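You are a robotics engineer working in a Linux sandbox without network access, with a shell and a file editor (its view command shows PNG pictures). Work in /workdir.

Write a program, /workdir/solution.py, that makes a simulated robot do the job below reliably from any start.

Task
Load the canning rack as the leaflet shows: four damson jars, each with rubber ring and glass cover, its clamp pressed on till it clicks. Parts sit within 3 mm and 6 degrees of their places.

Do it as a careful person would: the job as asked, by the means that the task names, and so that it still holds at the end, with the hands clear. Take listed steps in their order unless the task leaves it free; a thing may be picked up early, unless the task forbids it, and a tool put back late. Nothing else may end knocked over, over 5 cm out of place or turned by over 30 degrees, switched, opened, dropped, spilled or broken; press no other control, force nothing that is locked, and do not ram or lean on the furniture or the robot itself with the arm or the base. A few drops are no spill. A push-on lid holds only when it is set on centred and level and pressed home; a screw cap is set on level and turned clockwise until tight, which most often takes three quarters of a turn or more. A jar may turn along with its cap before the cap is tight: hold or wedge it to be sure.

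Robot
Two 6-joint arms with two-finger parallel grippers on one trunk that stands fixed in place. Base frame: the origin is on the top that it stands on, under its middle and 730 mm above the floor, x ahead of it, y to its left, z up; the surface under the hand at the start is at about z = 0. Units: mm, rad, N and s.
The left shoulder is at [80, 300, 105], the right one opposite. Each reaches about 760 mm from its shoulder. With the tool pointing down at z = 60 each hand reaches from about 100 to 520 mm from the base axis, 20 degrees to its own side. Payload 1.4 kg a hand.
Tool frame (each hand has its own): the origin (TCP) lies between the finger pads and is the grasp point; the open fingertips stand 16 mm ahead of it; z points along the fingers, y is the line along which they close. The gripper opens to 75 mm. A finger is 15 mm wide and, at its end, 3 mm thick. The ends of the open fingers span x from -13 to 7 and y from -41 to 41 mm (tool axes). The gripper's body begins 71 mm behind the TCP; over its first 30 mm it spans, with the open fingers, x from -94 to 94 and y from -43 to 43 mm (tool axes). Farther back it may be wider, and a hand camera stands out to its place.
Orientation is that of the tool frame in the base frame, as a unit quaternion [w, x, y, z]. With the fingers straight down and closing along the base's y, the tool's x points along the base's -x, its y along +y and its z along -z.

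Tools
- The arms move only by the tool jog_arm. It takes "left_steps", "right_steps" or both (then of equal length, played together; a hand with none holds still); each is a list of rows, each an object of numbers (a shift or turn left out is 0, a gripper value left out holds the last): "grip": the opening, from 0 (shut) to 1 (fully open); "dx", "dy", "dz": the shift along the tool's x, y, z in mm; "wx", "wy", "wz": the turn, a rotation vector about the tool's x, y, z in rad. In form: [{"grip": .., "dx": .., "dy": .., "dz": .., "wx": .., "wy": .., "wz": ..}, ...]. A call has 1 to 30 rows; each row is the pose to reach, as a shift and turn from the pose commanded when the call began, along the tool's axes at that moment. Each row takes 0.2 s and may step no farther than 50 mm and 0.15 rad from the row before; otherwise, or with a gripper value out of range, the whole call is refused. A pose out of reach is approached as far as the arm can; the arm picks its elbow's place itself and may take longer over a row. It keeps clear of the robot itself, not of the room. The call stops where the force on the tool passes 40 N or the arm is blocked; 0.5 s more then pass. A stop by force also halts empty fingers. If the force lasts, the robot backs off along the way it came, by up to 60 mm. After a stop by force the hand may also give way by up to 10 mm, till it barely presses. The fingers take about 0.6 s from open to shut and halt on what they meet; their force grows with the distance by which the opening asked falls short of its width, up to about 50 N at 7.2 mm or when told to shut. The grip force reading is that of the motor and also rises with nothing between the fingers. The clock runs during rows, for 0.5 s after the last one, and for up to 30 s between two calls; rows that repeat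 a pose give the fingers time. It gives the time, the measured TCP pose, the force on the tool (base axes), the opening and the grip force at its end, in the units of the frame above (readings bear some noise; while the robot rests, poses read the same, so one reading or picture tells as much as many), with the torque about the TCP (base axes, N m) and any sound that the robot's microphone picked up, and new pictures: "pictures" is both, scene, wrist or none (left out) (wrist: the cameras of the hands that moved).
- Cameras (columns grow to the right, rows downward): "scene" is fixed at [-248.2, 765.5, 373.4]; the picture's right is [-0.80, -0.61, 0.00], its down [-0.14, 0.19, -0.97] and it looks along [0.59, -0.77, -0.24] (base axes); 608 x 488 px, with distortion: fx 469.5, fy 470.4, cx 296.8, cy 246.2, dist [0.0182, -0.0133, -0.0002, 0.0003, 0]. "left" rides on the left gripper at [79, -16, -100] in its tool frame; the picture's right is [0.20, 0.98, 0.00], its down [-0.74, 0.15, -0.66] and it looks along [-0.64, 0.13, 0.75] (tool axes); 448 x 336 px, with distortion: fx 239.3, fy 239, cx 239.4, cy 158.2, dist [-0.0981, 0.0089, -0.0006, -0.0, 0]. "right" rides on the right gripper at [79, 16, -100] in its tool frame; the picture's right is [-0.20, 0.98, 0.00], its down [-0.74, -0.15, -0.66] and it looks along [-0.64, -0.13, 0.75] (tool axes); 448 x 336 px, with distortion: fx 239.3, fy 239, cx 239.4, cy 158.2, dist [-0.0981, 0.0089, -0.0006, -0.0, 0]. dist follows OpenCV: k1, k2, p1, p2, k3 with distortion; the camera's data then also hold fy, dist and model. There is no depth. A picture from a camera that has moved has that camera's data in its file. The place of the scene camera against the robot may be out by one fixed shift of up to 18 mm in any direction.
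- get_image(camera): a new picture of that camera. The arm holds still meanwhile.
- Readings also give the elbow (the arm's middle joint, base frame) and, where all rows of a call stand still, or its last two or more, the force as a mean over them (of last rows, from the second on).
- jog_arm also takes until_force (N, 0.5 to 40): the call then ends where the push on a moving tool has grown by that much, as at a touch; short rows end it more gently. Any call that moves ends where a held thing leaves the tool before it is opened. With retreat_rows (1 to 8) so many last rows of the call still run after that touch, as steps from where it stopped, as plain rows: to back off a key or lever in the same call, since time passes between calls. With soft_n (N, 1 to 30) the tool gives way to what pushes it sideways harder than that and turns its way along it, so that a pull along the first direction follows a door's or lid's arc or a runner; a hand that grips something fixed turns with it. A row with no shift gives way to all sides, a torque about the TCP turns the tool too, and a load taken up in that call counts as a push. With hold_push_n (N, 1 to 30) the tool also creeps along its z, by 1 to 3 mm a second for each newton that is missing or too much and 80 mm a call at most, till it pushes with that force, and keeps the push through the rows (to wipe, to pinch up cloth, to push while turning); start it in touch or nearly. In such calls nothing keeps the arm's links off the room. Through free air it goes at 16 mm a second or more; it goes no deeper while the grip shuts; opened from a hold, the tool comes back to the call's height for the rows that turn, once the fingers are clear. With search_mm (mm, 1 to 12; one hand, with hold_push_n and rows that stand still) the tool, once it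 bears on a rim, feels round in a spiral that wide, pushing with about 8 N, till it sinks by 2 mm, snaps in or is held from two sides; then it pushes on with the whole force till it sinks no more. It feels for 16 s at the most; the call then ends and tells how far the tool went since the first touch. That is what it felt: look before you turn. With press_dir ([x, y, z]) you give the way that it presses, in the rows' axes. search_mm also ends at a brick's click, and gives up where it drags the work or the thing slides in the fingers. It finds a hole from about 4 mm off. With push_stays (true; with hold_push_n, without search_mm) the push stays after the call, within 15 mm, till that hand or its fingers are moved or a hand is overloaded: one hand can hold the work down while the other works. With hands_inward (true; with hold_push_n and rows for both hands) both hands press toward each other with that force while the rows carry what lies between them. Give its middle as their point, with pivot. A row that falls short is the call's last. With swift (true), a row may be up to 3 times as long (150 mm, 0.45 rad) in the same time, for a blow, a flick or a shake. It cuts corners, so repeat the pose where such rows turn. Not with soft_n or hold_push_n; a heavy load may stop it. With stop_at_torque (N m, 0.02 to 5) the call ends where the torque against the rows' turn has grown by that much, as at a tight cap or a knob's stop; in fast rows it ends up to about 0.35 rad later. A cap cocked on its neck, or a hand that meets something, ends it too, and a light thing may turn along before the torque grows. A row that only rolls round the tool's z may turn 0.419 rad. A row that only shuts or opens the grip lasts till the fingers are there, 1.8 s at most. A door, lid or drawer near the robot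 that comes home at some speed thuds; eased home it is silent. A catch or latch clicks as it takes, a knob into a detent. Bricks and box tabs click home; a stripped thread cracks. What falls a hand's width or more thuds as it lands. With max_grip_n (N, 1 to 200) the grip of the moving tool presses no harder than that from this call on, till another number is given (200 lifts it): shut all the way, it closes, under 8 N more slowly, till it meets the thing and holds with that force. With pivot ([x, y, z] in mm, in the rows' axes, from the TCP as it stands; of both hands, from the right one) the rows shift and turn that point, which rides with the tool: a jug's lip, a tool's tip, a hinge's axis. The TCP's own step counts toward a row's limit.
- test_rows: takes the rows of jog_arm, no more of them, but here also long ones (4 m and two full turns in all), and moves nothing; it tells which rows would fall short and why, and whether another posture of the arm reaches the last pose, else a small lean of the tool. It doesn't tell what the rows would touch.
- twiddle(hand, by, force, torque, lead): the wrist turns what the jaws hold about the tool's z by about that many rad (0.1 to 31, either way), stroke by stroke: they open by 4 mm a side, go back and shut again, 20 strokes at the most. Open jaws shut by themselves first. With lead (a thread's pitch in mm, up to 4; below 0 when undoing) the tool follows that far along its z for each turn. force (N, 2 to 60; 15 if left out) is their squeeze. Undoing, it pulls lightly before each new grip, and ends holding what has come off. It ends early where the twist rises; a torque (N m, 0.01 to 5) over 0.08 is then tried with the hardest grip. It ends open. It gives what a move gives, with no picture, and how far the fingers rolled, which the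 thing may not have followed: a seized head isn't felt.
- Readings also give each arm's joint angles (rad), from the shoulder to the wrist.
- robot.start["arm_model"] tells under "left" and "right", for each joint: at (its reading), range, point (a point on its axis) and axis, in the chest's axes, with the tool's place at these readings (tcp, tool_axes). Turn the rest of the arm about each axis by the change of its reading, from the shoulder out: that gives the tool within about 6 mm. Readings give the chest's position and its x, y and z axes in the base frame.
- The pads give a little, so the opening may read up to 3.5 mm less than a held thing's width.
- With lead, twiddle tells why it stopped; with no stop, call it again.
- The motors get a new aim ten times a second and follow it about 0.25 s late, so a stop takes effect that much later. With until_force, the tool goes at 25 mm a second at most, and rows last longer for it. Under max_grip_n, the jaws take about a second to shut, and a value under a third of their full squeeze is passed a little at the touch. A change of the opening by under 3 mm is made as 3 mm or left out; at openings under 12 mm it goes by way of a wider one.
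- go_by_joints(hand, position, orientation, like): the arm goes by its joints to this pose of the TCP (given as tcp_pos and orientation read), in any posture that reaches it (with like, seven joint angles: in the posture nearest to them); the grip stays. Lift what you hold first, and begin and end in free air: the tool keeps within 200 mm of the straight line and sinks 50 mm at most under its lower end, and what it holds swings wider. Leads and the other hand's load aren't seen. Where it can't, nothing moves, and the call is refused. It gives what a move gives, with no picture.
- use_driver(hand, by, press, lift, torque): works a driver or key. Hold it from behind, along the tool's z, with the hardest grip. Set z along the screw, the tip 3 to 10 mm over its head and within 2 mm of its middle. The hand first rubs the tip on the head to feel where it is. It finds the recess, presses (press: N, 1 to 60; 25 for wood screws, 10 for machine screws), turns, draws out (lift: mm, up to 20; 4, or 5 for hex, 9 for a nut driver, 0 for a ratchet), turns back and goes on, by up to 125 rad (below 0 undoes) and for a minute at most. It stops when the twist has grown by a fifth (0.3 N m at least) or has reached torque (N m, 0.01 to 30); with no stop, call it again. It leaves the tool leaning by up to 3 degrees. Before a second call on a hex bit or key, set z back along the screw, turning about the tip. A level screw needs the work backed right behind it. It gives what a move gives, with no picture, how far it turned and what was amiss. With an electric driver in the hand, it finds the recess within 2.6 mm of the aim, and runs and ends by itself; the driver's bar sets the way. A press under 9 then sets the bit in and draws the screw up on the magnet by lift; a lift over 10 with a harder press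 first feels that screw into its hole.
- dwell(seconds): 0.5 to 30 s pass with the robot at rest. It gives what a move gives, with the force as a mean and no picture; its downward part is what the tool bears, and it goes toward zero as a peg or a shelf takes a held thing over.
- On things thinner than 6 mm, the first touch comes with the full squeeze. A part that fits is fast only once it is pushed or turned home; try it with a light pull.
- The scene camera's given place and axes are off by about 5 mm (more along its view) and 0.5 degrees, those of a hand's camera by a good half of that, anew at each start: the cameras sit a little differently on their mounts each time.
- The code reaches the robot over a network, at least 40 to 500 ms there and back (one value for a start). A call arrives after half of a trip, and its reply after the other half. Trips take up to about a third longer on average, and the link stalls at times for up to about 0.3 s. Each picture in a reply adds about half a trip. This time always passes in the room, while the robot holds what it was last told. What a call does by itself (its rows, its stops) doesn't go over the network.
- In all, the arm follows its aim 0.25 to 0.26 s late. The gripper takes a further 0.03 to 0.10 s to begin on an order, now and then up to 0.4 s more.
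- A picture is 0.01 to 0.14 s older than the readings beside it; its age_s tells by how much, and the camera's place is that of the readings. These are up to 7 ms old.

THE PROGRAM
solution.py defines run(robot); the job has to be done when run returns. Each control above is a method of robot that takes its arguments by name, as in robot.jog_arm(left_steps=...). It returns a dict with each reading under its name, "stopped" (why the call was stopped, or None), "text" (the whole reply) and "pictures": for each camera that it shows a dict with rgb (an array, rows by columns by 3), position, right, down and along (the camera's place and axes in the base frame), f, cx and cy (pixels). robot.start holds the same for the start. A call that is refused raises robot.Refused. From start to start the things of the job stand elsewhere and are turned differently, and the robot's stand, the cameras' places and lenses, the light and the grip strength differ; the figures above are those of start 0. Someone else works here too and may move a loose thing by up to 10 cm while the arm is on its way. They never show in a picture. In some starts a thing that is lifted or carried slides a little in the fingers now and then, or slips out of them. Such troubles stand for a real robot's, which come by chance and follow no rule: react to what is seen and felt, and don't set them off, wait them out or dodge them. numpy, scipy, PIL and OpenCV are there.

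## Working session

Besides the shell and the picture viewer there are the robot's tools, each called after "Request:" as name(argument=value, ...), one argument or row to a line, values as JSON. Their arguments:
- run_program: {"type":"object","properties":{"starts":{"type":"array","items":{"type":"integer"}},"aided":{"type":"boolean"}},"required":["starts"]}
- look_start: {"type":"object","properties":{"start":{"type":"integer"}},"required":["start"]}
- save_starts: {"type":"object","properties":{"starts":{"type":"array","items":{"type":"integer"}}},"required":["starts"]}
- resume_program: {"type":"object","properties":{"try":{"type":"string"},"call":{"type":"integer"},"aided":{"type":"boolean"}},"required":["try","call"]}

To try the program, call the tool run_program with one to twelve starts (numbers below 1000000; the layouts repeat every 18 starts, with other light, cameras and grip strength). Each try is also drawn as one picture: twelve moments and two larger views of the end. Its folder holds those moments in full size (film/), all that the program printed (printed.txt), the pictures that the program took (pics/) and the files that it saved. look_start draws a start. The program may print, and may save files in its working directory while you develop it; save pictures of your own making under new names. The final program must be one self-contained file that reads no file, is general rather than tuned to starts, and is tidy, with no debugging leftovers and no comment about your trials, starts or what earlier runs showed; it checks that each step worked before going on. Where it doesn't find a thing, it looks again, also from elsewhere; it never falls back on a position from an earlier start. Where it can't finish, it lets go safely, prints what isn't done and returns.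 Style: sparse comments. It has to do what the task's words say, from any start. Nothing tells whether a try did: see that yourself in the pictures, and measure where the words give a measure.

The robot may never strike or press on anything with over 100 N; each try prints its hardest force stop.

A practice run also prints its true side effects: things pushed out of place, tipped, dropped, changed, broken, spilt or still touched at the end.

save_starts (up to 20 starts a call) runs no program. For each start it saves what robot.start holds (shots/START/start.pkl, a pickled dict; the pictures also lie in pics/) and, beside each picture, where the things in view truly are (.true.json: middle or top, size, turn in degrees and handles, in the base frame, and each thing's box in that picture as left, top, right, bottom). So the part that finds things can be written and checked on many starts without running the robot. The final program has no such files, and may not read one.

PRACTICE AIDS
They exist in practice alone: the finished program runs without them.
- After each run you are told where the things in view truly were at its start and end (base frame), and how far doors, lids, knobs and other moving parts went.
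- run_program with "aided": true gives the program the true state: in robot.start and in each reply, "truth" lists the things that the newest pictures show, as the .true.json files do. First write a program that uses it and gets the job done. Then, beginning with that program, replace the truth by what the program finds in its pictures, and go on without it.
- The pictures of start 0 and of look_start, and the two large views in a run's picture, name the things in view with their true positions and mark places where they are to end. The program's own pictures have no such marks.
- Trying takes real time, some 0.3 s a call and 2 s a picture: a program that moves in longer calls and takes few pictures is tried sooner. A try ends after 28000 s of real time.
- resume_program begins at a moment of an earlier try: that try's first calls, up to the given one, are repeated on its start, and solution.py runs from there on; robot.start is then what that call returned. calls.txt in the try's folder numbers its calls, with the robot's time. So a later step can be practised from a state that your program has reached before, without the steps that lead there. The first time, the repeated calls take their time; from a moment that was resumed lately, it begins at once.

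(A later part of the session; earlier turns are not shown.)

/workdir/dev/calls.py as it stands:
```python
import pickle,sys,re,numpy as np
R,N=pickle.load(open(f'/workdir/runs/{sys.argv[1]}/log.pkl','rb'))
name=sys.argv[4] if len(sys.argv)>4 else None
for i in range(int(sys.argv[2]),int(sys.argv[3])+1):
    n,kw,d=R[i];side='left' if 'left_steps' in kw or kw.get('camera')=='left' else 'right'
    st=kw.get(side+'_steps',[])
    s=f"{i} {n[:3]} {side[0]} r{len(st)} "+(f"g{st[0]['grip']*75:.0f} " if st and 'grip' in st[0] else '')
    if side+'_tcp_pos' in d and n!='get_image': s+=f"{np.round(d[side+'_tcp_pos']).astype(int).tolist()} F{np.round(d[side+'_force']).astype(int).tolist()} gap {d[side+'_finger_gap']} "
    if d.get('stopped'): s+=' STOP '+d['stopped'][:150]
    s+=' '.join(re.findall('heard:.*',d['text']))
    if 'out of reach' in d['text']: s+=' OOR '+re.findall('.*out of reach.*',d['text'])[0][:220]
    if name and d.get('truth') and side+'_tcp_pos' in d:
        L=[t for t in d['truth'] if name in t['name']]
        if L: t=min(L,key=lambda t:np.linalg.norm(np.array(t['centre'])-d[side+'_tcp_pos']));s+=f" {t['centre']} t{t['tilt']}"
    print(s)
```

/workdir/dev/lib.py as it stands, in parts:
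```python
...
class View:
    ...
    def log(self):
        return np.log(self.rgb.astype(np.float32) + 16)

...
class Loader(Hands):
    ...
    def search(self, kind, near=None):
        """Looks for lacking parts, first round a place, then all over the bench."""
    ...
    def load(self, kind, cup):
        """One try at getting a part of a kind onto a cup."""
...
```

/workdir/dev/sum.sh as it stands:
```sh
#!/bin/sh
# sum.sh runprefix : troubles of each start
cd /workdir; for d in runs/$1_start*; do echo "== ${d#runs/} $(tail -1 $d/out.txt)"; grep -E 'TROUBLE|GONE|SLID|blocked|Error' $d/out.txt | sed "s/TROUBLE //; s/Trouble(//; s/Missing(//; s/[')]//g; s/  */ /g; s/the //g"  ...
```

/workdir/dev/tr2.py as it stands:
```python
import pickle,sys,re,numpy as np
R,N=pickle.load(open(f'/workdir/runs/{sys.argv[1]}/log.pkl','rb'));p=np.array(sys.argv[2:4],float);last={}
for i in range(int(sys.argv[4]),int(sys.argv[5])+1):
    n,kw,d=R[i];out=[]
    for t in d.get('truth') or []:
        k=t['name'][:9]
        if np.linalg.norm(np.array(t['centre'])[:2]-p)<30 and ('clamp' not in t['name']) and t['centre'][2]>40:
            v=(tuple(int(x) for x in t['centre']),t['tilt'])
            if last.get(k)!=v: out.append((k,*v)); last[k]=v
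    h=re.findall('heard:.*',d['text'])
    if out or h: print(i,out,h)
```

Request:
run_program(
  starts=[130,131,132,133,134,135,136,137,138,139,140,141],
  aided=true,
)

```text
start 130: the program ran to its end; ended at 2180 s after 993 calls; force stops 0; side effects: none; picture: runs/044_start130/film.png
truly, at the start (base frame, mm): damson jar middle [180.0, -7.0, 35.0], turned -149.0 degrees; rubber sealing ring middle [292.0, -190.0, 27.0], turned -90.0 degrees; glass jar cover middle [292.0, 395.0, 29.0], turned -90.0 degrees; damson jar middle [257.0, 281.0, 47.0], turned 175.0 degrees; rubber sealing ring middle [292.0, -285.0, 27.0], turned -90.0 degrees; glass jar cover middle [392.0, 395.0, 29.0], turned -90.0 degrees; damson jar middle [392.0, 195.0, 47.0], turned -81.0 degrees; rubber sealing ring middle [392.0, -190.0, 27.0], turned -90.0 degrees; glass jar cover middle [492.0, 295.0, 29.0], turned -90.0 degrees; damson jar middle [392.0, 295.0, 47.0], turned -69.0 degrees; rubber sealing ring middle [392.0, -285.0, 27.0], turned -90.0 degrees; glass jar cover middle [492.0, 195.0, 29.0], turned -90.0 degrees; spring clamp middle [163.0, -159.0, 7.0], turned -85.0 degrees; spring clamp middle [366.0, -432.0, 19.0], turned 76.0 degrees; spring clamp middle [446.0, -416.0, 19.0], turned -12.0 degrees; spring clamp middle [485.0, -362.0, 19.0], turned -151.0 degrees
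truly, at the end (base frame, mm): damson jar middle [428.0, -52.0, 53.0], turned 180.0 degrees; rubber sealing ring middle [428.0, -52.0, 83.0], turned -14.0 degrees; glass jar cover middle [323.0, 53.0, 90.0], turned 179.0 degrees; damson jar middle [324.0, 53.0, 53.0], turned 99.0 degrees; rubber sealing ring middle [429.0, 52.0, 83.0], turned -109.0 degrees; glass jar cover middle [324.0, -53.0, 90.0], turned -153.0 degrees; damson jar middle [429.0, 52.0, 53.0], turned -92.0 degrees; rubber sealing ring middle [325.0, -53.0, 83.0], turned 15.0 degrees; glass jar cover middle [429.0, 52.0, 90.0], turned -120.0 degrees; damson jar middle [325.0, -53.0, 53.0], turned -112.0 degrees; rubber sealing ring middle [324.0, 53.0, 83.0], turned 8.0 degrees; glass jar cover middle [427.0, -52.0, 90.0], turned -120.0 degrees; spring clamp middle [428.0, -52.0, 88.0], turned 91.0 degrees; spring clamp middle [429.0, 52.0, 88.0], turned 90.0 degrees; spring clamp middle [324.0, 53.0, 88.0], turned 90.0 degrees; spring clamp middle [325.0, -53.0, 88.0], turned 91.0 degrees

start 131: the program ran to its end; ended at 2827 s after 1294 calls; force stops 0; side effects: none; picture: runs/044_start131/film.png
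truly, at the start (base frame, mm): damson jar middle [215.0, 193.0, 47.0], turned 147.0 degrees; rubber sealing ring middle [292.0, -190.0, 27.0], turned -90.0 degrees; glass jar cover middle [292.0, 395.0, 29.0], turned -90.0 degrees; damson jar middle [143.0, 69.0, 28.0], turned 93.0 degrees; rubber sealing ring middle [292.0, -285.0, 27.0], turned -90.0 degrees; glass jar cover middle [392.0, 395.0, 29.0], turned -90.0 degrees; damson jar middle [403.0, 249.0, 47.0], turned -126.0 degrees; rubber sealing ring middle [392.0, -190.0, 27.0], turned -90.0 degrees; glass jar cover middle [492.0, 295.0, 29.0], turned -90.0 degrees; damson jar middle [363.0, 490.0, 40.0], turned -8.0 degrees; rubber sealing ring middle [392.0, -285.0, 27.0], turned -90.0 degrees; glass jar cover middle [492.0, 195.0, 29.0], turned -90.0 degrees; spring clamp middle [177.0, -371.0, 7.0], turned 7.0 degrees; spring clamp middle [403.0, -397.0, 19.0], turned -70.0 degrees; spring clamp middle [544.0, -253.0, 19.0], turned 123.0 degrees; spring clamp middle [474.0, -334.0, 19.0], turned -165.0 degrees
truly, at the end (base frame, mm): damson jar middle [324.0, -52.0, 53.0], turned 86.0 degrees; rubber sealing ring middle [429.0, 52.0, 83.0], turned -4.0 degrees; glass jar cover middle [326.0, 52.0, 90.0], turned -149.0 degrees; damson jar middle [326.0, 53.0, 53.0], turned -71.0 degrees; rubber sealing ring middle [326.0, 52.0, 83.0], turned 6.0 degrees; glass jar cover middle [323.0, -52.0, 90.0], turned -150.0 degrees; damson jar middle [430.0, 52.0, 53.0], turned -140.0 degrees; rubber sealing ring middle [324.0, -53.0, 83.0], turned 53.0 degrees; glass jar cover middle [430.0, 51.0, 90.0], turned -120.0 degrees; damson jar middle [430.0, -52.0, 53.0], turned -128.0 degrees; rubber sealing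 ring middle [430.0, -52.0, 83.0], turned -16.0 degrees; glass jar cover middle [431.0, -53.0, 90.0], turned -119.0 degrees; spring clamp middle [324.0, -52.0, 88.0], turned 90.0 degrees; spring clamp middle [430.0, 52.0, 88.0], turned 90.0 degrees; spring clamp middle [326.0, 53.0, 88.0], turned 90.0 degrees; spring clamp middle [430.0, -52.0, 88.0], turned 90.0 degrees
A try at the jar for cup 3 failed: the jar did not go home.

start 132: the program ran to its end; ended at 2721 s after 1397 calls; force stops 1, the hardest at 40 N; side effects: none; picture: runs/044_start132/film.png
truly, at the start (base frame, mm): damson jar middle [140.0, -45.0, 28.0], turned 170.0 degrees; rubber sealing ring middle [292.0, -290.0, 27.0], turned -90.0 degrees; glass jar cover middle [292.0, 295.0, 29.0], turned -90.0 degrees; rubber sealing ring middle [292.0, -385.0, 27.0], turned -90.0 degrees; glass jar cover middle [392.0, 295.0, 29.0], turned -90.0 degrees; damson jar middle [392.0, 95.0, 47.0], turned -81.0 degrees; rubber sealing ring middle [392.0, -290.0, 27.0], turned -90.0 degrees; glass jar cover middle [492.0, 195.0, 29.0], turned -90.0 degrees; damson jar middle [407.0, 186.0, 47.0], turned -49.0 degrees; rubber sealing ring middle [392.0, -385.0, 27.0], turned -90.0 degrees; glass jar cover middle [492.0, 95.0, 29.0], turned -90.0 degrees; spring clamp middle [166.0, -359.0, 7.0], turned 66.0 degrees; spring clamp middle [493.0, -289.0, 19.0], turned -127.0 degrees; spring clamp middle [520.0, -466.0, 19.0], turned -108.0 degrees; spring clamp middle [529.0, -391.0, 19.0], turned -61.0 degrees; canning rack middle [377.0, -100.0, 34.0], turned -90.0 degrees
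truly, at the end (base frame, mm): damson jar middle [325.0, -47.0, 53.0], turned -52.0 degrees; rubber sealing ring middle [430.0, -152.0, 83.0], turned -71.0 degrees; glass jar cover middle [326.0, -48.0, 90.0], turned -167.0 degrees; damson jar middle [325.0, -152.0, 53.0], turned 10.0 degrees; rubber sealing ring middle [429.0, -48.0, 83.0], turned -14.0 degrees; glass jar cover middle [325.0, -152.0, 90.0], turned -146.0 degrees; damson jar middle [429.0, -152.0, 53.0], turned -111.0 degrees; rubber sealing ring middle [325.0, -152.0, 83.0], turned -43.0 degrees; glass jar cover middle [429.0, -152.0, 90.0], turned -136.0 degrees; damson jar middle [429.0, -48.0, 53.0], turned -79.0 degrees; rubber sealing ring middle [325.0, -47.0, 83.0], turned 52.0 degrees; glass jar cover middle [429.0, -48.0, 90.0], turned -105.0 degrees; spring clamp middle [325.0, -152.0, 88.0], turned 90.0 degrees; spring clamp middle [429.0, -152.0, 88.0], turned 89.0 degrees; spring clamp middle [325.0, -47.0, 88.0], turned 91.0 degrees; spring clamp middle [429.0, -48.0, 88.0], turned 93.0 degrees
A try at the ring for cup 3 failed: the ring is not there.

start 133: the program ran to its end; ended at 2334 s after 1244 calls; force stops 0; side effects: none; picture: runs/044_start133/film.png
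truly, at the start (base frame, mm): damson jar middle [184.0, 11.0, 35.0], turned 73.0 degrees; rubber sealing ring middle [292.0, -290.0, 27.0], turned -90.0 degrees; glass jar cover middle [292.0, 295.0, 29.0], turned -90.0 degrees; damson jar middle [273.0, 108.0, 47.0], turned -178.0 degrees; rubber sealing ring middle [292.0, -385.0, 27.0], turned -90.0 degrees; glass jar cover middle [392.0, 295.0, 29.0], turned -90.0 degrees; damson jar middle [494.0, 285.0, 47.0], turned -146.0 degrees; rubber sealing ring middle [392.0, -290.0, 27.0], turned -90.0 degrees; glass jar cover middle [492.0, 195.0, 29.0], turned -90.0 degrees; damson jar middle [397.0, 70.0, 47.0], turned 14.0 degrees; rubber sealing ring middle [392.0, -385.0, 27.0], turned -90.0 degrees; glass jar cover middle [492.0, 95.0, 29.0], turned -90.0 degrees; spring clamp middle [192.0, -203.0, 14.0], turned -42.0 degrees; spring clamp middle [447.0, -310.0, 19.0], turned 87.0 degrees; spring clamp middle [496.0, -540.0, 19.0], turned 20.0 degrees; spring clamp middle [536.0, -298.0, 19.0], turned -151.0 degrees
truly, at the end (base frame, mm): damson jar middle [429.0, -151.0, 53.0], turned 28.0 degrees; rubber sealing ring middle [323.0, -152.0, 83.0], turned -101.0 degrees; glass jar cover middle [326.0, -48.0, 90.0], turned 163.0 degrees; damson jar middle [429.0, -48.0, 53.0], turned 153.0 degrees; rubber sealing ring middle [428.0, -48.0, 83.0], turned 22.0 degrees; glass jar cover middle [323.0, -152.0, 90.0], turned -155.0 degrees; damson jar middle [325.0, -48.0, 53.0], turned 155.0 degrees; rubber sealing ring middle [429.0, -151.0, 83.0], turned -95.0 degrees; glass jar cover middle [428.0, -48.0, 90.0], turned -121.0 degrees; damson jar middle [324.0, -152.0, 53.0], turned -1.0 degrees; rubber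 sealing ring middle [326.0, -48.0, 83.0], turned -160.0 degrees; glass jar cover middle [428.0, -151.0, 90.0], turned -123.0 degrees; spring clamp middle [324.0, -152.0, 88.0], turned -90.0 degrees; spring clamp middle [429.0, -48.0, 88.0], turned 90.0 degrees; spring clamp middle [429.0, -151.0, 88.0], turned 90.0 degrees; spring clamp middle [325.0, -48.0, 88.0], turned 90.0 degrees

start 134: the program ran to its end; ended at 2314 s after 1098 calls; force stops 0; side effects: none; picture: runs/044_start134/film.png
truly, at the start (base frame, mm): damson jar middle [122.0, -85.0, 35.0], turned 1.0 degrees; rubber sealing ring middle [242.0, -240.0, 27.0], turned -90.0 degrees; glass jar cover middle [242.0, 345.0, 29.0], turned -90.0 degrees; damson jar middle [103.0, 95.0, 28.0], turned -92.0 degrees; rubber sealing ring middle [242.0, -335.0, 27.0], turned -90.0 degrees; glass jar cover middle [342.0, 345.0, 29.0], turned -90.0 degrees; damson jar middle [319.0, 145.0, 47.0], turned -114.0 degrees; rubber sealing ring middle [342.0, -240.0, 27.0], turned -90.0 degrees; glass jar cover middle [442.0, 245.0, 29.0], turned -90.0 degrees; damson jar middle [342.0, 245.0, 47.0], turned -69.0 degrees; rubber sealing ring middle [342.0, -335.0, 27.0], turned -90.0 degrees; glass jar cover middle [442.0, 145.0, 29.0], turned -90.0 degrees; spring clamp middle [134.0, -484.0, 15.0], turned -1.0 degrees; spring clamp middle [405.0, -213.0, 19.0], turned 110.0 degrees; spring clamp middle [462.0, -295.0, 19.0], turned -167.0 degrees; spring clamp middle [438.0, -513.0, 18.0], turned 36.0 degrees
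truly, at the end (base frame, mm): damson jar middle [379.0, -103.0, 53.0], turned 2.0 degrees; rubber sealing ring middle [275.0, -104.0, 83.0], turned -96.0 degrees; glass jar cover middle [274.0, 1.0, 90.0], turned 168.0 degrees; damson jar middle [274.0, -103.0, 53.0], turned 65.0 degrees; rubber sealing ring middle [379.0, -103.0, 83.0], turned -15.0 degrees; glass jar cover middle [275.0, -103.0, 90.0], turned 160.0 degrees; damson jar middle [380.0, 2.0, 53.0], turned -129.0 degrees; rubber sealing ring middle [275.0, 1.0, 83.0], turned 11.0 degrees; damson jar middle [275.0, 1.0, 53.0], turned -129.0 degrees; glass jar cover middle [378.0, -103.0, 90.0], turned -134.0 degrees; spring clamp middle [274.0, -103.0, 88.0], turned 90.0 degrees; spring clamp middle [275.0, 1.0, 88.0], turned 90.0 degrees
A try at the ring for cup 2 failed: the hand met something.

start 135: the program ran to its end; ended at 2901 s after 1325 calls; force stops 0; side effects: none; picture: runs/044_start135/film.png
truly, at the start (base frame, mm): damson jar middle [151.0, 275.0, 28.0], turned -91.0 degrees; rubber sealing ring middle [292.0, -390.0, 27.0], turned -90.0 degrees; glass jar cover middle [292.0, 195.0, 29.0], turned -90.0 degrees; damson jar middle [145.0, 128.0, 28.0], turned -88.0 degrees; rubber sealing ring middle [292.0, -485.0, 27.0], turned -90.0 degrees; glass jar cover middle [392.0, 195.0, 29.0], turned -90.0 degrees; damson jar middle [375.0, -13.0, 47.0], turned -165.0 degrees; rubber sealing ring middle [392.0, -390.0, 27.0], turned -90.0 degrees; glass jar cover middle [492.0, 95.0, 29.0], turned -90.0 degrees; damson jar middle [392.0, 95.0, 47.0], turned -69.0 degrees; rubber sealing ring middle [392.0, -485.0, 27.0], turned -90.0 degrees; glass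 jar cover middle [492.0, -5.0, 29.0], turned -90.0 degrees; spring clamp middle [176.0, -604.0, 7.0], turned -88.0 degrees; spring clamp middle [332.0, -595.0, 29.0], turned -90.0 degrees; spring clamp middle [460.0, -569.0, 19.0], turned 100.0 degrees; spring clamp middle [535.0, -566.0, 19.0], turned 166.0 degrees
truly, at the end (base frame, mm): damson jar middle [326.0, -148.0, 53.0], turned 125.0 degrees; rubber sealing ring middle [428.0, -252.0, 83.0], turned -64.0 degrees; glass jar cover middle [428.0, -252.0, 90.0], turned -150.0 degrees; damson jar middle [324.0, -251.0, 53.0], turned 111.0 degrees; rubber sealing ring middle [430.0, -147.0, 83.0], turned 46.0 degrees; glass jar cover middle [323.0, -252.0, 90.0], turned -164.0 degrees; damson jar middle [429.0, -147.0, 53.0], turned -176.0 degrees; rubber sealing ring middle [326.0, -148.0, 83.0], turned -84.0 degrees; glass jar cover middle [326.0, -148.0, 90.0], turned -135.0 degrees; damson jar middle [428.0, -252.0, 53.0], turned -120.0 degrees; rubber sealing ring middle [324.0, -252.0, 83.0], turned -127.0 degrees; glass jar cover middle [430.0, -146.0, 90.0], turned -70.0 degrees; spring clamp middle [428.0, -252.0, 88.0], turned 90.0 degrees; spring clamp middle [429.0, -147.0, 88.0], turned -89.0 degrees; spring clamp middle [326.0, -148.0, 88.0], turned -89.0 degrees; spring clamp middle [324.0, -251.0, 88.0], turned 91.0 degrees
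A try at the jar for cup 1 failed: the jar went missing.
A try at the jar for cup 3 failed: the hand met something.
A try at the jar for cup 4 failed: no clear way.
A try at the jar for cup 4 failed: no clear way.
A try at the jar for cup 4 failed: no clear way.
A try at the jar for cup 4 failed: no clear way.
A try at the jar for cup 4 failed: no clear way.

start 136: the program ran to its end; ended at 2832 s after 1368 calls; force stops 0; side effects: none; picture: runs/044_start136/film.png
truly, at the start (base frame, mm): damson jar middle [180.0, 73.0, 40.0], turned -118.0 degrees; rubber sealing ring middle [292.0, -390.0, 27.0], turned -90.0 degrees; glass jar cover middle [292.0, 195.0, 29.0], turned -90.0 degrees; damson jar middle [292.0, 95.0, 47.0], turned -93.0 degrees; rubber sealing ring middle [292.0, -485.0, 27.0], turned -90.0 degrees; glass jar cover middle [392.0, 195.0, 29.0], turned -90.0 degrees; damson jar middle [443.0, 337.0, 28.0], turned 1.0 degrees; rubber sealing ring middle [392.0, -390.0, 27.0], turned -90.0 degrees; glass jar cover middle [492.0, 95.0, 29.0], turned -90.0 degrees; damson jar middle [401.0, 18.0, 47.0], turned -13.0 degrees; rubber sealing ring middle [392.0, -485.0, 27.0], turned -90.0 degrees; glass jar cover middle [492.0, -5.0, 29.0], turned -90.0 degrees; spring clamp middle [232.0, -444.0, 19.0], turned -87.0 degrees; spring clamp middle [497.0, -655.0, 19.0], turned -117.0 degrees; spring clamp middle [472.0, -514.0, 19.0], turned 119.0 degrees; spring clamp middle [480.0, -382.0, 19.0], turned 135.0 degrees
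truly, at the end (base frame, mm): damson jar middle [429.0, -251.0, 53.0], turned 137.0 degrees; rubber sealing ring middle [430.0, -252.0, 83.0], turned 122.0 degrees; glass jar cover middle [430.0, -251.0, 90.0], turned -150.0 degrees; damson jar middle [429.0, -148.0, 53.0], turned -135.0 degrees; rubber sealing ring middle [429.0, -148.0, 83.0], turned -106.0 degrees; glass jar cover middle [323.0, -148.0, 90.0], turned -137.0 degrees; damson jar middle [325.0, -253.0, 53.0], turned -53.0 degrees; rubber sealing ring middle [324.0, -148.0, 83.0], turned -135.0 degrees; glass jar cover middle [325.0, -253.0, 90.0], turned -152.0 degrees; damson jar middle [324.0, -147.0, 53.0], turned -29.0 degrees; rubber sealing ring middle [326.0, -253.0, 83.0], turned -116.0 degrees; glass jar cover middle [430.0, -148.0, 90.0], turned -91.0 degrees; spring clamp middle [325.0, -253.0, 88.0], turned 90.0 degrees; spring clamp middle [324.0, -147.0, 88.0], turned 89.0 degrees; spring clamp middle [429.0, -251.0, 88.0], turned -89.0 degrees; spring clamp middle [429.0, -148.0, 88.0], turned 90.0 degrees
A try at the jar for cup 4 failed: the jar did not go home.

start 137: the program ran to its end; ended at 2340 s after 1149 calls; force stops 0; side effects: none; picture: runs/044_start137/film.png
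truly, at the start (base frame, mm): damson jar middle [177.0, 58.0, 35.0], turned 30.0 degrees; rubber sealing ring middle [292.0, -390.0, 27.0], turned -90.0 degrees; glass jar cover middle [292.0, 195.0, 29.0], turned -90.0 degrees; damson jar middle [184.0, 154.0, 40.0], turned 105.0 degrees; rubber sealing ring middle [292.0, -485.0, 27.0], turned -90.0 degrees; glass jar cover middle [392.0, 195.0, 29.0], turned -90.0 degrees; damson jar middle [392.0, -5.0, 47.0], turned -81.0 degrees; rubber sealing ring middle [392.0, -390.0, 27.0], turned -90.0 degrees; glass jar cover middle [492.0, 95.0, 29.0], turned -90.0 degrees; damson jar middle [392.0, 95.0, 47.0], turned -69.0 degrees; rubber sealing ring middle [392.0, -485.0, 27.0], turned -90.0 degrees; glass jar cover middle [492.0, -5.0, 29.0], turned -90.0 degrees; spring clamp middle [192.0, -350.0, 15.0], turned -152.0 degrees; spring clamp middle [496.0, -445.0, 19.0], turned -111.0 degrees; spring clamp middle [432.0, -586.0, 19.0], turned -38.0 degrees; spring clamp middle [542.0, -635.0, 19.0], turned -14.0 degrees
truly, at the end (base frame, mm): damson jar middle [429.0, -252.0, 53.0], turned -45.0 degrees; rubber sealing ring middle [429.0, -252.0, 83.0], turned -119.0 degrees; glass jar cover middle [429.0, -252.0, 90.0], turned -150.0 degrees; damson jar middle [324.0, -251.0, 53.0], turned -31.0 degrees; rubber sealing ring middle [428.0, -148.0, 83.0], turned -105.0 degrees; glass jar cover middle [323.0, -252.0, 90.0], turned -167.0 degrees; damson jar middle [429.0, -148.0, 53.0], turned -111.0 degrees; rubber sealing ring middle [325.0, -148.0, 83.0], turned -137.0 degrees; glass jar cover middle [323.0, -147.0, 90.0], turned -89.0 degrees; damson jar middle [325.0, -148.0, 53.0], turned -99.0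 degrees; rubber sealing ring middle [324.0, -251.0, 83.0], turned -156.0 degrees; glass jar cover middle [428.0, -148.0, 90.0], turned -105.0 degrees; spring clamp middle [324.0, -251.0, 88.0], turned 90.0 degrees; spring clamp middle [429.0, -148.0, 88.0], turned 89.0 degrees; spring clamp middle [429.0, -252.0, 88.0], turned 89.0 degrees; spring clamp middle [325.0, -148.0, 88.0], turned 90.0 degrees
A try at the clamp for cup 4 failed: the clamp went missing.

start 138: the program ran to its end; ended at 2438 s after 1193 calls; force stops 0; side effects: none; picture: runs/044_start138/film.png
truly, at the start (base frame, mm): damson jar middle [143.0, 449.0, 28.0], turned -92.0 degrees; rubber sealing ring middle [292.0, -140.0, 27.0], turned -90.0 degrees; glass jar cover middle [292.0, 445.0, 29.0], turned -90.0 degrees; damson jar middle [144.0, 70.0, 28.0], turned -90.0 degrees; rubber sealing ring middle [292.0, -235.0, 27.0], turned -90.0 degrees; glass jar cover middle [392.0, 445.0, 29.0], turned -90.0 degrees; damson jar middle [473.0, 489.0, 47.0], turned -160.0 degrees; rubber sealing ring middle [392.0, -140.0, 27.0], turned -90.0 degrees; glass jar cover middle [492.0, 345.0, 29.0], turned -90.0 degrees; damson jar middle [408.0, 339.0, 47.0], turned -33.0 degrees; rubber sealing ring middle [392.0, -235.0, 27.0], turned -90.0 degrees; glass jar cover middle [492.0, 245.0, 29.0], turned -90.0 degrees; spring clamp middle [208.0, -253.0, 18.0], turned -167.0 degrees; spring clamp middle [544.0, -357.0, 19.0], turned -24.0 degrees; spring clamp middle [461.0, -326.0, 19.0], turned -101.0 degrees; spring clamp middle [476.0, -145.0, 19.0], turned -24.0 degrees
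truly, at the end (base frame, mm): damson jar middle [325.0, -2.0, 53.0], turned 90.0 degrees; rubber sealing ring middle [429.0, 103.0, 83.0], turned 29.0 degrees; glass jar cover middle [324.0, 103.0, 90.0], turned -135.0 degrees; damson jar middle [325.0, 103.0, 53.0], turned 41.0 degrees; rubber sealing ring middle [427.0, -2.0, 83.0], turned 18.0 degrees; glass jar cover middle [430.0, 102.0, 90.0], turned -151.0 degrees; damson jar middle [428.0, -2.0, 53.0], turned 124.0 degrees; rubber sealing ring middle [325.0, -2.0, 83.0], turned 25.0 degrees; glass jar cover middle [326.0, -2.0, 90.0], turned -150.0 degrees; damson jar middle [429.0, 103.0, 53.0], turned -79.0 degrees; rubber sealing ring middle [324.0, 103.0, 83.0], turned 25.0 degrees; glass jar cover middle [427.0, -3.0, 90.0], turned -119.0 degrees; spring clamp middle [325.0, -2.0, 88.0], turned 91.0 degrees; spring clamp middle [325.0, 103.0, 88.0], turned 90.0 degrees; spring clamp middle [429.0, 103.0, 88.0], turned 90.0 degrees; spring clamp middle [428.0, -2.0, 88.0], turned 90.0 degrees
A try at the jar for cup 3 failed: the hand met something.

start 139: the program ran to its end; ended at 2570 s after 1229 calls; force stops 0; side effects: none; picture: runs/044_start139/film.png
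truly, at the start (base frame, mm): damson jar middle [166.0, 66.0, 35.0], turned -38.0 degrees; rubber sealing ring middle [292.0, -240.0, 27.0], turned -90.0 degrees; glass jar cover middle [292.0, 345.0, 29.0], turned -90.0 degrees; damson jar middle [252.0, 258.0, 47.0], turned 44.0 degrees; rubber sealing ring middle [292.0, -335.0, 27.0], turned -90.0 degrees; glass jar cover middle [392.0, 345.0, 29.0], turned -90.0 degrees; damson jar middle [378.0, 158.0, 47.0], turned 70.0 degrees; rubber sealing ring middle [392.0, -240.0, 27.0], turned -90.0 degrees; glass jar cover middle [492.0, 245.0, 29.0], turned -90.0 degrees; damson jar middle [483.0, 377.0, 47.0], turned -148.0 degrees; rubber sealing ring middle [392.0, -335.0, 27.0], turned -90.0 degrees; glass jar cover middle [492.0, 145.0, 29.0], turned -90.0 degrees; spring clamp middle [194.0, -174.0, 16.0], turned 22.0 degrees; spring clamp middle [488.0, -321.0, 19.0], turned 172.0 degrees; spring clamp middle [531.0, -248.0, 19.0], turned 124.0 degrees; spring clamp middle [390.0, -505.0, 19.0], turned 95.0 degrees
truly, at the end (base frame, mm): damson jar middle [428.0, -103.0, 53.0], turned -80.0 degrees; rubber sealing ring middle [428.0, -103.0, 83.0], turned -23.0 degrees; glass jar cover middle [323.0, 1.0, 90.0], turned -180.0 degrees; damson jar middle [324.0, 1.0, 53.0], turned -31.0 degrees; rubber sealing ring middle [429.0, 3.0, 83.0], turned -61.0 degrees; glass jar cover middle [325.0, -103.0, 90.0], turned -149.0 degrees; damson jar middle [325.0, -103.0, 53.0], turned 70.0 degrees; rubber sealing ring middle [325.0, -103.0, 83.0], turned 51.0 degrees; glass jar cover middle [430.0, 4.0, 90.0], turned -120.0 degrees; damson jar middle [430.0, 3.0, 53.0], turned 149.0 degrees; rubber sealing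 ring middle [323.0, 2.0, 83.0], turned -91.0 degrees; glass jar cover middle [429.0, -104.0, 90.0], turned -134.0 degrees; spring clamp middle [324.0, 1.0, 88.0], turned 90.0 degrees; spring clamp middle [428.0, -103.0, 88.0], turned 90.0 degrees; spring clamp middle [325.0, -103.0, 88.0], turned 90.0 degrees; spring clamp middle [430.0, 3.0, 88.0], turned 89.0 degrees
A try at the jar for cup 4 failed: the jar did not go home.

start 140: the program ran to its end; ended at 2469 s after 1276 calls; force stops 0; side effects: none; picture: runs/044_start140/film.png
truly, at the start (base frame, mm): damson jar middle [148.0, 444.0, 28.0], turned 82.0 degrees; rubber sealing ring middle [292.0, -140.0, 27.0], turned -90.0 degrees; glass jar cover middle [292.0, 445.0, 29.0], turned -90.0 degrees; damson jar middle [147.0, 241.0, 28.0], turned 84.0 degrees; rubber sealing ring middle [292.0, -235.0, 27.0], turned -90.0 degrees; glass jar cover middle [392.0, 445.0, 29.0], turned -90.0 degrees; damson jar middle [473.0, 500.0, 47.0], turned 2.0 degrees; rubber sealing ring middle [392.0, -140.0, 27.0], turned -90.0 degrees; glass jar cover middle [492.0, 345.0, 29.0], turned -90.0 degrees; damson jar middle [404.0, 361.0, 47.0], turned 22.0 degrees; rubber sealing ring middle [392.0, -235.0, 27.0], turned -90.0 degrees; glass jar cover middle [492.0, 245.0, 29.0], turned -90.0 degrees; spring clamp middle [192.0, -239.0, 14.0], turned 110.0 degrees; spring clamp middle [374.0, -420.0, 15.0], turned 2.0 degrees; spring clamp middle [501.0, -337.0, 19.0], turned -156.0 degrees; spring clamp middle [461.0, -199.0, 19.0], turned 120.0 degrees
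truly, at the end (base frame, mm): damson jar middle [325.0, -2.0, 53.0], turned -146.0 degrees; rubber sealing ring middle [430.0, 102.0, 83.0], turned 85.0 degrees; glass jar cover middle [327.0, 103.0, 90.0], turned -161.0 degrees; damson jar middle [326.0, 103.0, 53.0], turned -132.0 degrees; rubber sealing ring middle [325.0, -2.0, 83.0], turned -98.0 degrees; glass jar cover middle [430.0, 102.0, 90.0], turned -137.0 degrees; damson jar middle [431.0, -2.0, 53.0], turned -78.0 degrees; rubber sealing ring middle [326.0, 102.0, 83.0], turned 18.0 degrees; glass jar cover middle [325.0, -3.0, 90.0], turned -136.0 degrees; damson jar middle [429.0, 102.0, 53.0], turned -7.0 degrees; rubber sealing ring middle [430.0, -2.0, 83.0], turned 34.0 degrees; glass jar cover middle [431.0, -2.0, 90.0], turned -135.0 degrees; spring clamp middle [325.0, -2.0, 88.0], turned 91.0 degrees; spring clamp middle [429.0, 102.0, 88.0], turned 91.0 degrees; spring clamp middle [326.0, 103.0, 88.0], turned 90.0 degrees; spring clamp middle [431.0, -2.0, 88.0], turned 90.0 degrees
A try at the jar for cup 3 failed: the hand met something.
A try at the ring for cup 2 failed: the hand met something.

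start 141: the program ran to its end; ended at 2373 s after 1273 calls; force stops 0; side effects: none; picture: runs/044_start141/film.png
truly, at the start (base frame, mm): damson jar middle [215.0, 196.0, 47.0], turned 101.0 degrees; rubber sealing ring middle [292.0, -190.0, 27.0], turned -90.0 degrees; glass jar cover middle [292.0, 395.0, 29.0], turned -90.0 degrees; damson jar middle [185.0, 101.0, 40.0], turned 97.0 degrees; rubber sealing ring middle [292.0, -285.0, 27.0], turned -90.0 degrees; glass jar cover middle [392.0, 395.0, 29.0], turned -90.0 degrees; damson jar middle [377.0, 206.0, 47.0], turned -4.0 degrees; rubber sealing ring middle [392.0, -190.0, 27.0], turned -90.0 degrees; glass jar cover middle [492.0, 295.0, 29.0], turned -90.0 degrees; damson jar middle [392.0, 295.0, 47.0], turned -69.0 degrees; rubber sealing ring middle [392.0, -285.0, 27.0], turned -90.0 degrees; glass jar cover middle [492.0, 195.0, 29.0], turned -90.0 degrees; spring clamp middle [223.0, -140.0, 19.0], turned -87.0 degrees; spring clamp middle [549.0, -389.0, 17.0], turned 16.0 degrees; spring clamp middle [463.0, -253.0, 19.0], turned -107.0 degrees; spring clamp middle [355.0, -401.0, 19.0], turned 155.0 degrees
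truly, at the end (base frame, mm): damson jar middle [324.0, -52.0, 53.0], turned -133.0 degrees; rubber sealing ring middle [325.0, 53.0, 83.0], turned 37.0 degrees; glass jar cover middle [326.0, 53.0, 90.0], turned 180.0 degrees; damson jar middle [428.0, -52.0, 53.0], turned -24.0 degrees; rubber sealing ring middle [323.0, -53.0, 83.0], turned -109.0 degrees; glass jar cover middle [324.0, -52.0, 90.0], turned -148.0 degrees; damson jar middle [326.0, 52.0, 53.0], turned -33.0 degrees; rubber sealing ring middle [428.0, -53.0, 83.0], turned 2.0 degrees; glass jar cover middle [428.0, -52.0, 90.0], turned -136.0 degrees; damson jar middle [428.0, 52.0, 53.0], turned -101.0 degrees; rubber sealing ring middle [428.0, 53.0, 83.0], turned -1.0 degrees; glass jar cover middle [428.0, 52.0, 90.0], turned -127.0 degrees; spring clamp middle [326.0, 52.0, 88.0], turned 90.0 degrees; spring clamp middle [324.0, -52.0, 88.0], turned 90.0 degrees; spring clamp middle [428.0, 52.0, 88.0], turned 89.0 degrees; spring clamp middle [428.0, -52.0, 88.0], turned 91.0 degrees
A try at the jar for cup 2 failed: the jar is not there.
```

```bash
cd /workdir; dev/sum.sh 044 80 16; python3 dev/tr2.py 044_start134 380 2 700 1097 | cut -c1-160 | tail -8; grep -E "clamped" runs/044_start134/out.txt | cut -c1-200; grep -c snap runs/044_start134/out.txt
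```

```text
== 044_start130 cpu 118
[791] SLID 0.59 0.82;[852] SLID 0.65 0.8;
== 044_start131 cpu 147
[331] SLID 0.38 0.56;[356] Trouble jar did not go home;[1117] SLID 0.63 0.81;
== 044_start132 cpu 146
[533] Missing ring is not there;[548] GONE ring [ 390.71 -300.9 26.96];[895] SLID 0.59 0.75;[1116] SLID 0.56 0.72;
== 044_start133 cpu 155
[1155] SLID 0.5 0.64;
== 044_start134 cpu 142
[426] blocked 0 [-0.11 0.45 -2.62] [ 2.3 -0.1 11.5] [ 0.04 -0.07 -0.02];[426] Trouble hand met something;[1024] SLID 0.68 0.83;
== 044_start135 cpu 282
[204] GONE jar [377.39 -11.34 46.63];[225] Missing jar went missing;[320] blocked 44.77 [-0.1 -3.14 -6.43] [-1.4 1.4 1.5] [ 0. -0.05 0.03];[320] Trouble hand met something;[347] SLID 0.58 0.76;[408] blocked 0 [-0.7 0.94 -2.95] [-1.3 -0.1 1.2] [-0.03 -0.04 -0.03];[408] Trouble hand met something;
== 044_start136 cpu 148
[378] Trouble jar did not go home;
== 044_start137 cpu 159
[1000] GONE clamp [ 192.2 -351.71 13.38];[1021] Missing clamp went missing;
== 044_start138 cpu 138
[204] blocked 0 [ -0.72 -2.55 -13.86] [ 0.4 -0.3 1.6] [-0.1 -0.02 0.05];[204] Trouble hand met something;
== 044_start139 cpu 143
[307] Trouble jar did not go home;[1066] SLID 0.49 0.71;
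== 044_start140 cpu 140
[213] blocked 0 [ 0.09 -4.02 -16.59] [0.4 4. 6.6] [-0.39 0.66 -0.31];[213] Trouble hand met something;[472] blocked 0 [-2.38 -1.22 -3.15] [-2. -0.7 11. ] [0.04 0.02 0.08];[472] Trouble hand met something;
== 044_start141 cpu 143
[159] Missing jar is not there;[177] GONE jar [215.99 195.89 47.44];
700 [('damson ja', (379, 3, 53), 0), ('glass jar', (380, 2, 90), 0), ('rubber se', (380, 3, 83), 0)] []
833 [('damson ja', (380, 2, 53), 0), ('glass jar', (381, 2, 90), 0), ('rubber se', (380, 2, 83), 0)] []
837 [('damson ja', (380, 1, 53), 0), ('glass jar', (381, 1, 90), 0)] []
842 [] ['heard: snap']
843 [('damson ja', (380, 2, 53), 0), ('glass jar', (381, 2, 90), 0)] []
926 [] ['heard: snap']
992 [] ['heard: snap']
1065 [] ['heard: snap']
[1075] clamped [ 0.34 -0.6  -0.13] 0.67 [ 0.99 -0.57  0.01] 0.68 TRUE [381.0, 2.0, 90.0] t0 y-120.0
[1081] clamped [-0.34 -0.91 -0.35] 0.72 [-1.49 -0.23 -0.01] 0.85 TRUE [378.0, -103.0, 90.0] t0 y-134.0
[1087] clamped [ 0.21 -0.79  0.07] 0.67 [-0.54 -0.81 -0.02] 0.67 TRUE [274.0, 1.0, 90.0] t0 y168.0
[1096] clamped [-0.3  -0.66  0.7 ] 0.7 [ 0.49 -0.76 -0.01] 0.68 TRUE [275.0, -103.0, 90.0] t0 y160.0
4
```

View /workdir/runs/044_start134/film.png

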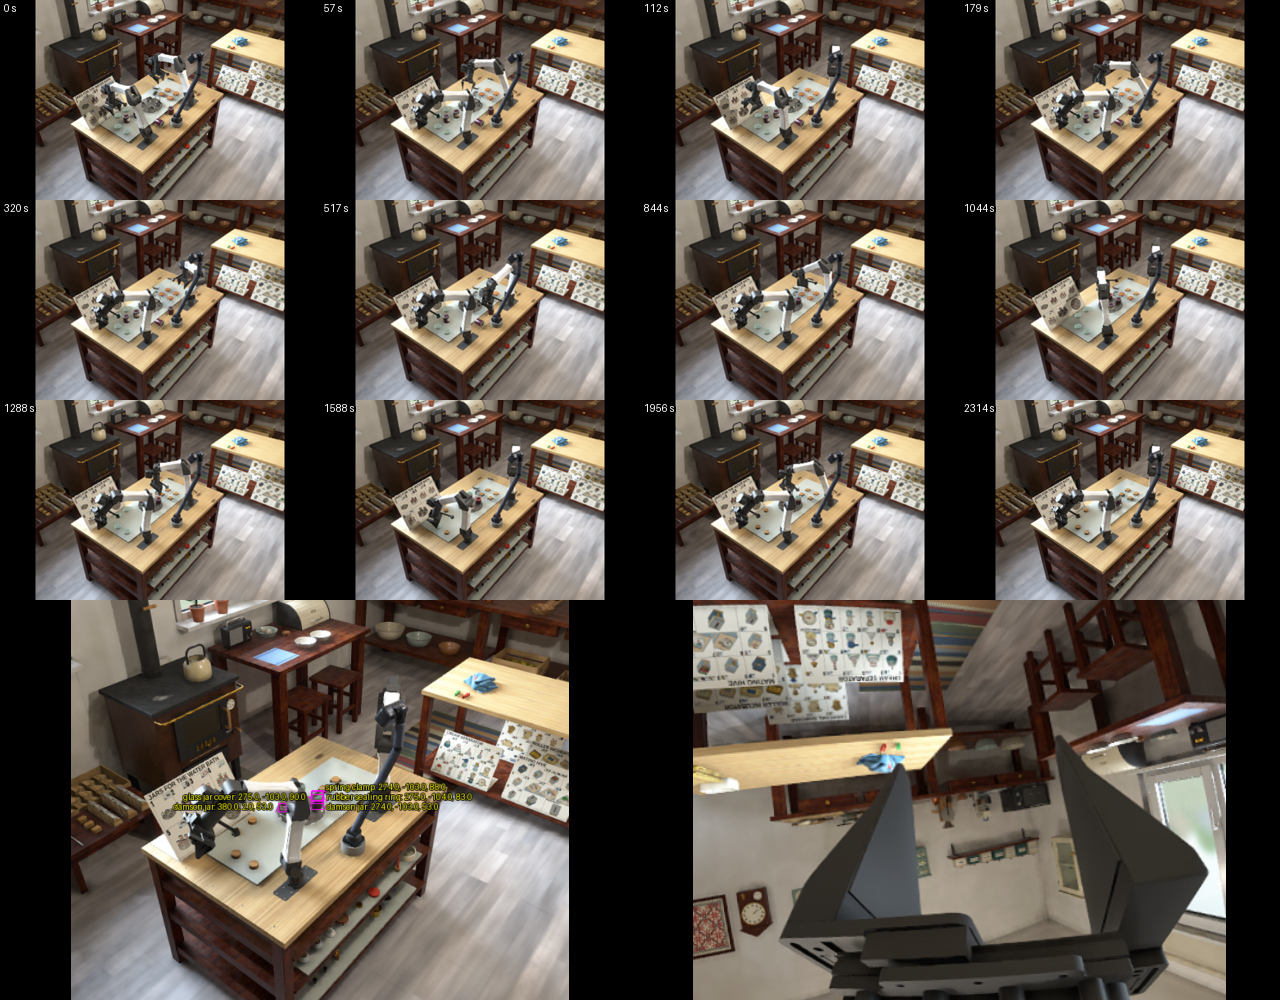

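```bash
cd /workdir && python3 - <<'E'
import re,pickle
for f,lo,hi in (('044_start135',300,470),):
  for l in open(f'/workdir/runs/{f}/out.txt'):
    m=re.match(r'\[(\d+)\]',l)
    if m: n=int(m.group(1))
    if lo<=n<=hi and re.search('---|TROUBLE|check|blocked|A try|inspect|locate',l): print(l.rstrip()[:190])
R,N=pickle.load(open('runs/044_start132/log.pkl','rb'))
for i,(n,kw,d) in enumerate(R):
    if d.get('stopped'): print(i,n,d['stopped'][:200])
R,N=pickle.load(open('runs/044_start135/log.pkl','rb'))
for i,(n,kw,d) in enumerate(R):
    if d.get('stopped') or 'out of reach' in d['text']: print(135,i,n,d['stopped'],re.findall('.*out of reach.*',d['text'])[:1])
E
```

```text
[308] check jar [-0.36  0.07 -0.21] 0.15 0.63 TRUE [429.0, -252.0, 53.0] t0 y-120.0
[314] inspect jar 3 0.98 0.54 [145.66 128.64  28.76] 88.0 TRUE [145.0, 128.0, 28.0] t88 y-88.0
[314] --- jar [145.66 128.64  28.76] left hold 18 lean 35.83 stop None
[319] locate jar 0.76 moved [ 0.97 -1.86 -0.01] to [181.56 128.67  27.54]
[320] blocked 44.77 [-0.1  -3.14 -6.43] [-1.4  1.4  1.5] [ 0.   -0.05  0.03]
[320] TROUBLE Trouble the hand met something
[328] inspect jar 3 0.83 0.46 [147.29 128.86  29.33] 87.99 TRUE [145.0, 128.0, 28.0] t88 y-88.0
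[334] inspect jar 3 0.62 0.49 [149.39 275.94  30.52] 86.98 TRUE [151.0, 275.0, 28.0] t88 y-91.0
[334] --- jar [149.39 275.94  30.52] left hold 5 lean 29.36 stop (array([283.66, 125.04,  40.98]), np.float64(88.0))
[337] locate jar 0.66 moved [ 0.02 -0.47 -0.68] to [184.14 271.56  27.99]
[352] --- jar [258.93 100.31  42.2 ] left hold 17 lean 38.0 stop None
[356] locate jar 0.64 moved [2.97 0.61 0.02] to [286.64 125.65  41.  ]
[387] check jar [ 0.58 -1.47  0.06] 0.54 0.52 TRUE [326.0, -148.0, 53.0] t0 y125.0
[396] inspect jar 3 1.02 0.57 [146.45 128.2   28.72] 88.0 TRUE [145.0, 128.0, 28.0] t88 y-88.0
[396] --- jar [146.45 128.2   28.72] right hold 17 lean 38.0 stop None
[401] locate jar 0.83 moved [-0.26  0.39 -0.04] to [181.13 130.39  27.46]
[408] blocked 0 [-0.7   0.94 -2.95] [-1.3 -0.1  1.2] [-0.03 -0.04 -0.03]
[408] TROUBLE Trouble the hand met something
[422] inspect jar 2 0.89 0.5 [146.37 122.3   28.95] 88.0 TRUE [146.0, 121.0, 28.0] t88 y-89.0
[422] --- jar [146.37 122.3   28.95] right hold 10 lean 44.99 stop None
[426] locate jar 0.65 moved [0.63 0.03 0.11] to [181.92 124.41  27.84]
[455] check jar [ 0.11  1.2  -0.1 ] 0.46 0.62 TRUE [325.0, -251.0, 53.0] t0 y112.0
[462] inspect ring 3 0.85 0.71 [ 292.68 -485.15   27.28] 0.0 TRUE [292.0, -485.0, 27.0] t0 y-90.0
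[466] locate ring 0.76 moved [-0.43  0.96 -0.04] to [ 292.25 -484.18   26.  ]
1279 jog_arm stopped in row 6 (right hand): the force on the tool passed its limit at 40 N (the readings are from after the stop); the commanded pose is now the measured one
135 315 jog_arm None ["left hand out of reach, approached as far as the arm can: row 9 (row 9: the arm can't take that pose from this posture; short by 8.0 mm and 0.035 rad)"]
135 320 jog_arm None ["left hand out of reach, approached as far as the arm can: row 3 (row 3: the arm would meet the robot's body; short by 5.0 mm and 0.0 rad)"]
135 408 jog_arm None ["right hand out of reach, approached as far as the arm can: row 5 (row 5: the arm would meet the robot's body; short by 7.0 mm and 0.017 rad)"]
135 410 jog_arm None ["right hand out of reach, approached as far as the arm can: row 1 (row 1: the arm would meet the robot's body; short by 16.0 mm and 0.035 rad)"]
135 411 jog_arm None ["right hand out of reach, approached as far as the arm can: row 1 (row 1: the arm would meet the robot's body; short by 12.0 mm and 0.087 rad)"]
135 412 jog_arm None ["right hand out of reach, approached as far as the arm can: row 1 (row 1: the arm would meet the robot's body; short by 1.0 mm and 0.07 rad)"]
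135 413 jog_arm None ["right hand out of reach, approached as far as the arm can: row 1 (row 1: the arm would meet the robot's body; short by 8.0 mm and 0.087 rad)"]
135 414 jog_arm None ["right hand out of reach, approached as far as the arm can: row 2 (row 2: the arm would meet the robot's body; short by 24.0 mm and 0.07 rad)"]
135 415 jog_arm None ["right hand out of reach, approached as far as the arm can: row 1 (row 1: the arm would meet the robot's body; short by 16.0 mm and 0.087 rad)"]
135 416 jog_arm None ["right hand out of reach, approached as far as the arm can: row 1 (row 1: the arm would meet the robot's body; short by 10.0 mm and 0.087 rad)"]
135 568 jog_arm None ["right hand out of reach, approached as far as the arm can: row 9 (row 9: the arm can't take that pose from this posture; short by 3.0 mm and 0.017 rad)"]
135 866 jog_arm None ['left hand out of reach, approached as far as the arm can: row 1 (row 1: the arm is stretched; short by 18.0 mm and 0.07 rad)']
```

```bash
cd /workdir && python3 dev/calls.py 044_start135 402 420 | cut -c1-130; echo; python3 dev/calls.py 044_start132 1270 1284 | cut -c1-130;  python3 - <<'E'
import re,pickle,numpy as np
for f,lo,hi in (('044_start132',1255,1300),):
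  for l in open(f'/workdir/runs/{f}/out.txt'):
    m=re.match(r'\[(\d+)\]',l)
    if m: n=int(m.group(1))
    if lo<=n<=hi: print(l.rstrip()[:170])
R,N=pickle.load(open('runs/044_start135/log.pkl','rb'))
for i in range(406,419):
    d=R[i][2]
    if 'right_joint angles' in d: print(i,np.round(d['right_joint angles'],2),d['time_s'])
E
```

```text
402 jog r r6 [133, 130, 82] F[0, 0, 1] gap 74.9 
403 jog r r2 [133, 130, 83] F[0, 1, 1] gap 74.9 
404 jog r r2 [134, 126, 83] F[0, -1, 0] gap 74.9 
405 jog r r2 [133, 131, 82] F[-1, 1, 0] gap 74.9 
406 jog r r2 [133, 128, 82] F[0, 2, 0] gap 74.9 
407 jog r r6 [130, 128, 59] F[-1, 0, 1] gap 74.9 
408 jog r r6 [132, 128, 39] F[-1, 0, 1] gap 74.9  OOR right hand out of reach, approached as far as the arm can: row 5 (row 5: the
409 jog l r3 g75 [233, 603, 295] F[0, -1, -2] gap 75.0 
410 jog r r6 [132, 128, 38] F[1, -1, 2] gap 74.9  OOR right hand out of reach, approached as far as the arm can: row 1 (row 1: the
411 jog r r30 [132, 128, 38] F[1, 0, 0] gap 74.9  OOR right hand out of reach, approached as far as the arm can: row 1 (row 1: the
412 jog r r30 [133, 126, 35] F[0, 0, 0] gap 74.9  OOR right hand out of reach, approached as far as the arm can: row 1 (row 1: the
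413 jog r r30 [133, 126, 33] F[0, -1, 1] gap 74.9  OOR right hand out of reach, approached as far as the arm can: row 1 (row 1: th
414 jog r r30 [130, 126, 39] F[0, 0, 0] gap 74.9  OOR right hand out of reach, approached as far as the arm can: row 2 (row 2: the
415 jog r r30 [130, 126, 41] F[-1, -1, 0] gap 74.9  OOR right hand out of reach, approached as far as the arm can: row 1 (row 1: t
416 jog r r30 [130, 126, 41] F[1, 0, 1] gap 74.9  OOR right hand out of reach, approached as far as the arm can: row 1 (row 1: the
417 jog r r30 [395, -457, 262] F[0, 0, -1] gap 74.9 
418 jog r r11 [226, -604, 300] F[0, 0, -1] gap 74.9 
419 jog l r26 [208, 97, 99] F[1, 0, 1] gap 75.0 
420 get l r0 

1270 jog r r6 [324, -158, 108] F[0, 1, -1] gap 62.6 
1271 get r r0 
1272 jog r r2 [328, -159, 99] F[0, 1, 0] gap 62.6 
1273 jog r r2 [331, -157, 101] F[-3, -2, -2] gap 62.6 
1274 jog r r2 [327, -158, 101] F[0, -1, 0] gap 62.6 
1275 jog r r2 [329, -158, 101] F[-1, 1, -2] gap 62.6 
1276 jog r r3 [330, -158, 96] F[-2, -1, 5] gap 62.6 
1277 jog r r6 [329, -159, 95] F[1, 1, 16] gap 62.6 
1278 jog r r2 [330, -158, 96] F[-2, -2, 1] gap 62.6 
1279 jog r r6 [329, -158, 93] F[0, 0, 4] gap 62.6  STOP stopped in row 6 (right hand): the force on the tool passed its limit at 4
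1280 dwe r r0 [330, -158, 94] F[-1, 0, 1] gap 62.6 
1281 jog r r2 [329, -158, 94] F[-1, -1, -1] gap 62.6 
1282 jog r r6 [327, -161, 88] F[1, 0, 28] gap 62.6 
1283 jog r r3 [329, -158, 94] F[1, 0, 2] gap 62.6 
1284 get r r0 
[1262] set [0.78 0.48 2.92] [-3.6 -1.   5.7] TRUE [326.0, -151.0, 90.0] t2 y90.0
[1263] press 12.0 [-1.3 -0.8 14. ] 0.28 set() TRUE [326.0, -152.0, 90.0] t2 y90.0
[1265] press 20.0 [ 0.9  0.2 21. ] 1.59 set() TRUE [326.0, -152.0, 90.0] t1 y89.0
[1267] press 27.0 [ 0.7 -0.7 26.5] 5.39 set() TRUE [326.0, -152.0, 90.0] t2 y89.0
[1271] follows 336 343.15 65.07
[1271] pull False 12.36 TRUE [325.0, -153.0, 102.0] t2 y90.0
[1276] set [0.64 0.36 0.09] [-1.7 -0.8  4.6] TRUE [330.0, -152.0, 91.0] t2 y89.0
[1277] press 12.0 [ 0.9  0.9 16.4] 0.66 set() TRUE [330.0, -152.0, 91.0] t2 y89.0
[1280] press 20.0 [-0.6 -0.1  0.9] 3.18 set() TRUE [330.0, -152.0, 88.0] t0 y89.0
[1282] press 27.0 [ 0.6  0.4 27.8] 5.71 set() TRUE [329.0, -153.0, 88.0] t0 y89.0
[1286] follows 347 127.41 93.07
[1286] pull False 8.71 TRUE [326.0, -155.0, 97.0] t1 y89.0
[1295] set [1.3  0.3  1.12] [-0.6 -0.2  4. ] TRUE [323.0, -152.0, 89.0] t0 y90.0
[1296] press 12.0 [ 1.4  0.7 14.3] 0.95 set() TRUE [322.0, -152.0, 89.0] t0 y90.0
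[1298] press 20.0 [ 0.9 -1.4 21.3] 1.22 set() TRUE [322.0, -152.0, 88.0] t0 y90.0
[1300] press 27.0 [ 1.8  0.1 27.5] 5.39 set() TRUE [322.0, -152.0, 88.0] t0 y90.0
406 [ 1.72  0.65  0.    1.37  1.17  2.21 -1.45] 900.6
407 [ 1.72  0.67  0.    1.43  1.08  2.21 -1.43] 902.5
408 [ 1.72  0.7   0.    1.47  1.01  2.21 -1.45] 904.2
409 [ 1.72  0.7   0.    1.47  1.01  2.21 -1.45] 906.0
410 [ 1.72  0.7   0.    1.47  1.01  2.21 -1.45] 906.9
411 [ 1.72  0.7   0.    1.47  1.01  2.21 -1.45] 911.7
412 [ 1.72  0.7   0.    1.48  1.01  2.21 -1.45] 942.6
413 [ 1.72  0.7   0.    1.48  1.01  2.21 -1.45] 973.5
414 [ 1.74  0.7   0.    1.49  1.    2.27 -1.4 ] 981.1
415 [ 1.74  0.7   0.    1.49  1.    2.28 -1.39] 1001.1
416 [ 1.74  0.7   0.    1.49  1.    2.28 -1.39] 1007.8
417 [-0.3  -0.04  0.    1.46  1.01  1.78 -0.46] 1023.2
418 [-1.1  -0.15  0.    1.43  1.03  1.51  0.  ] 1026.1
```

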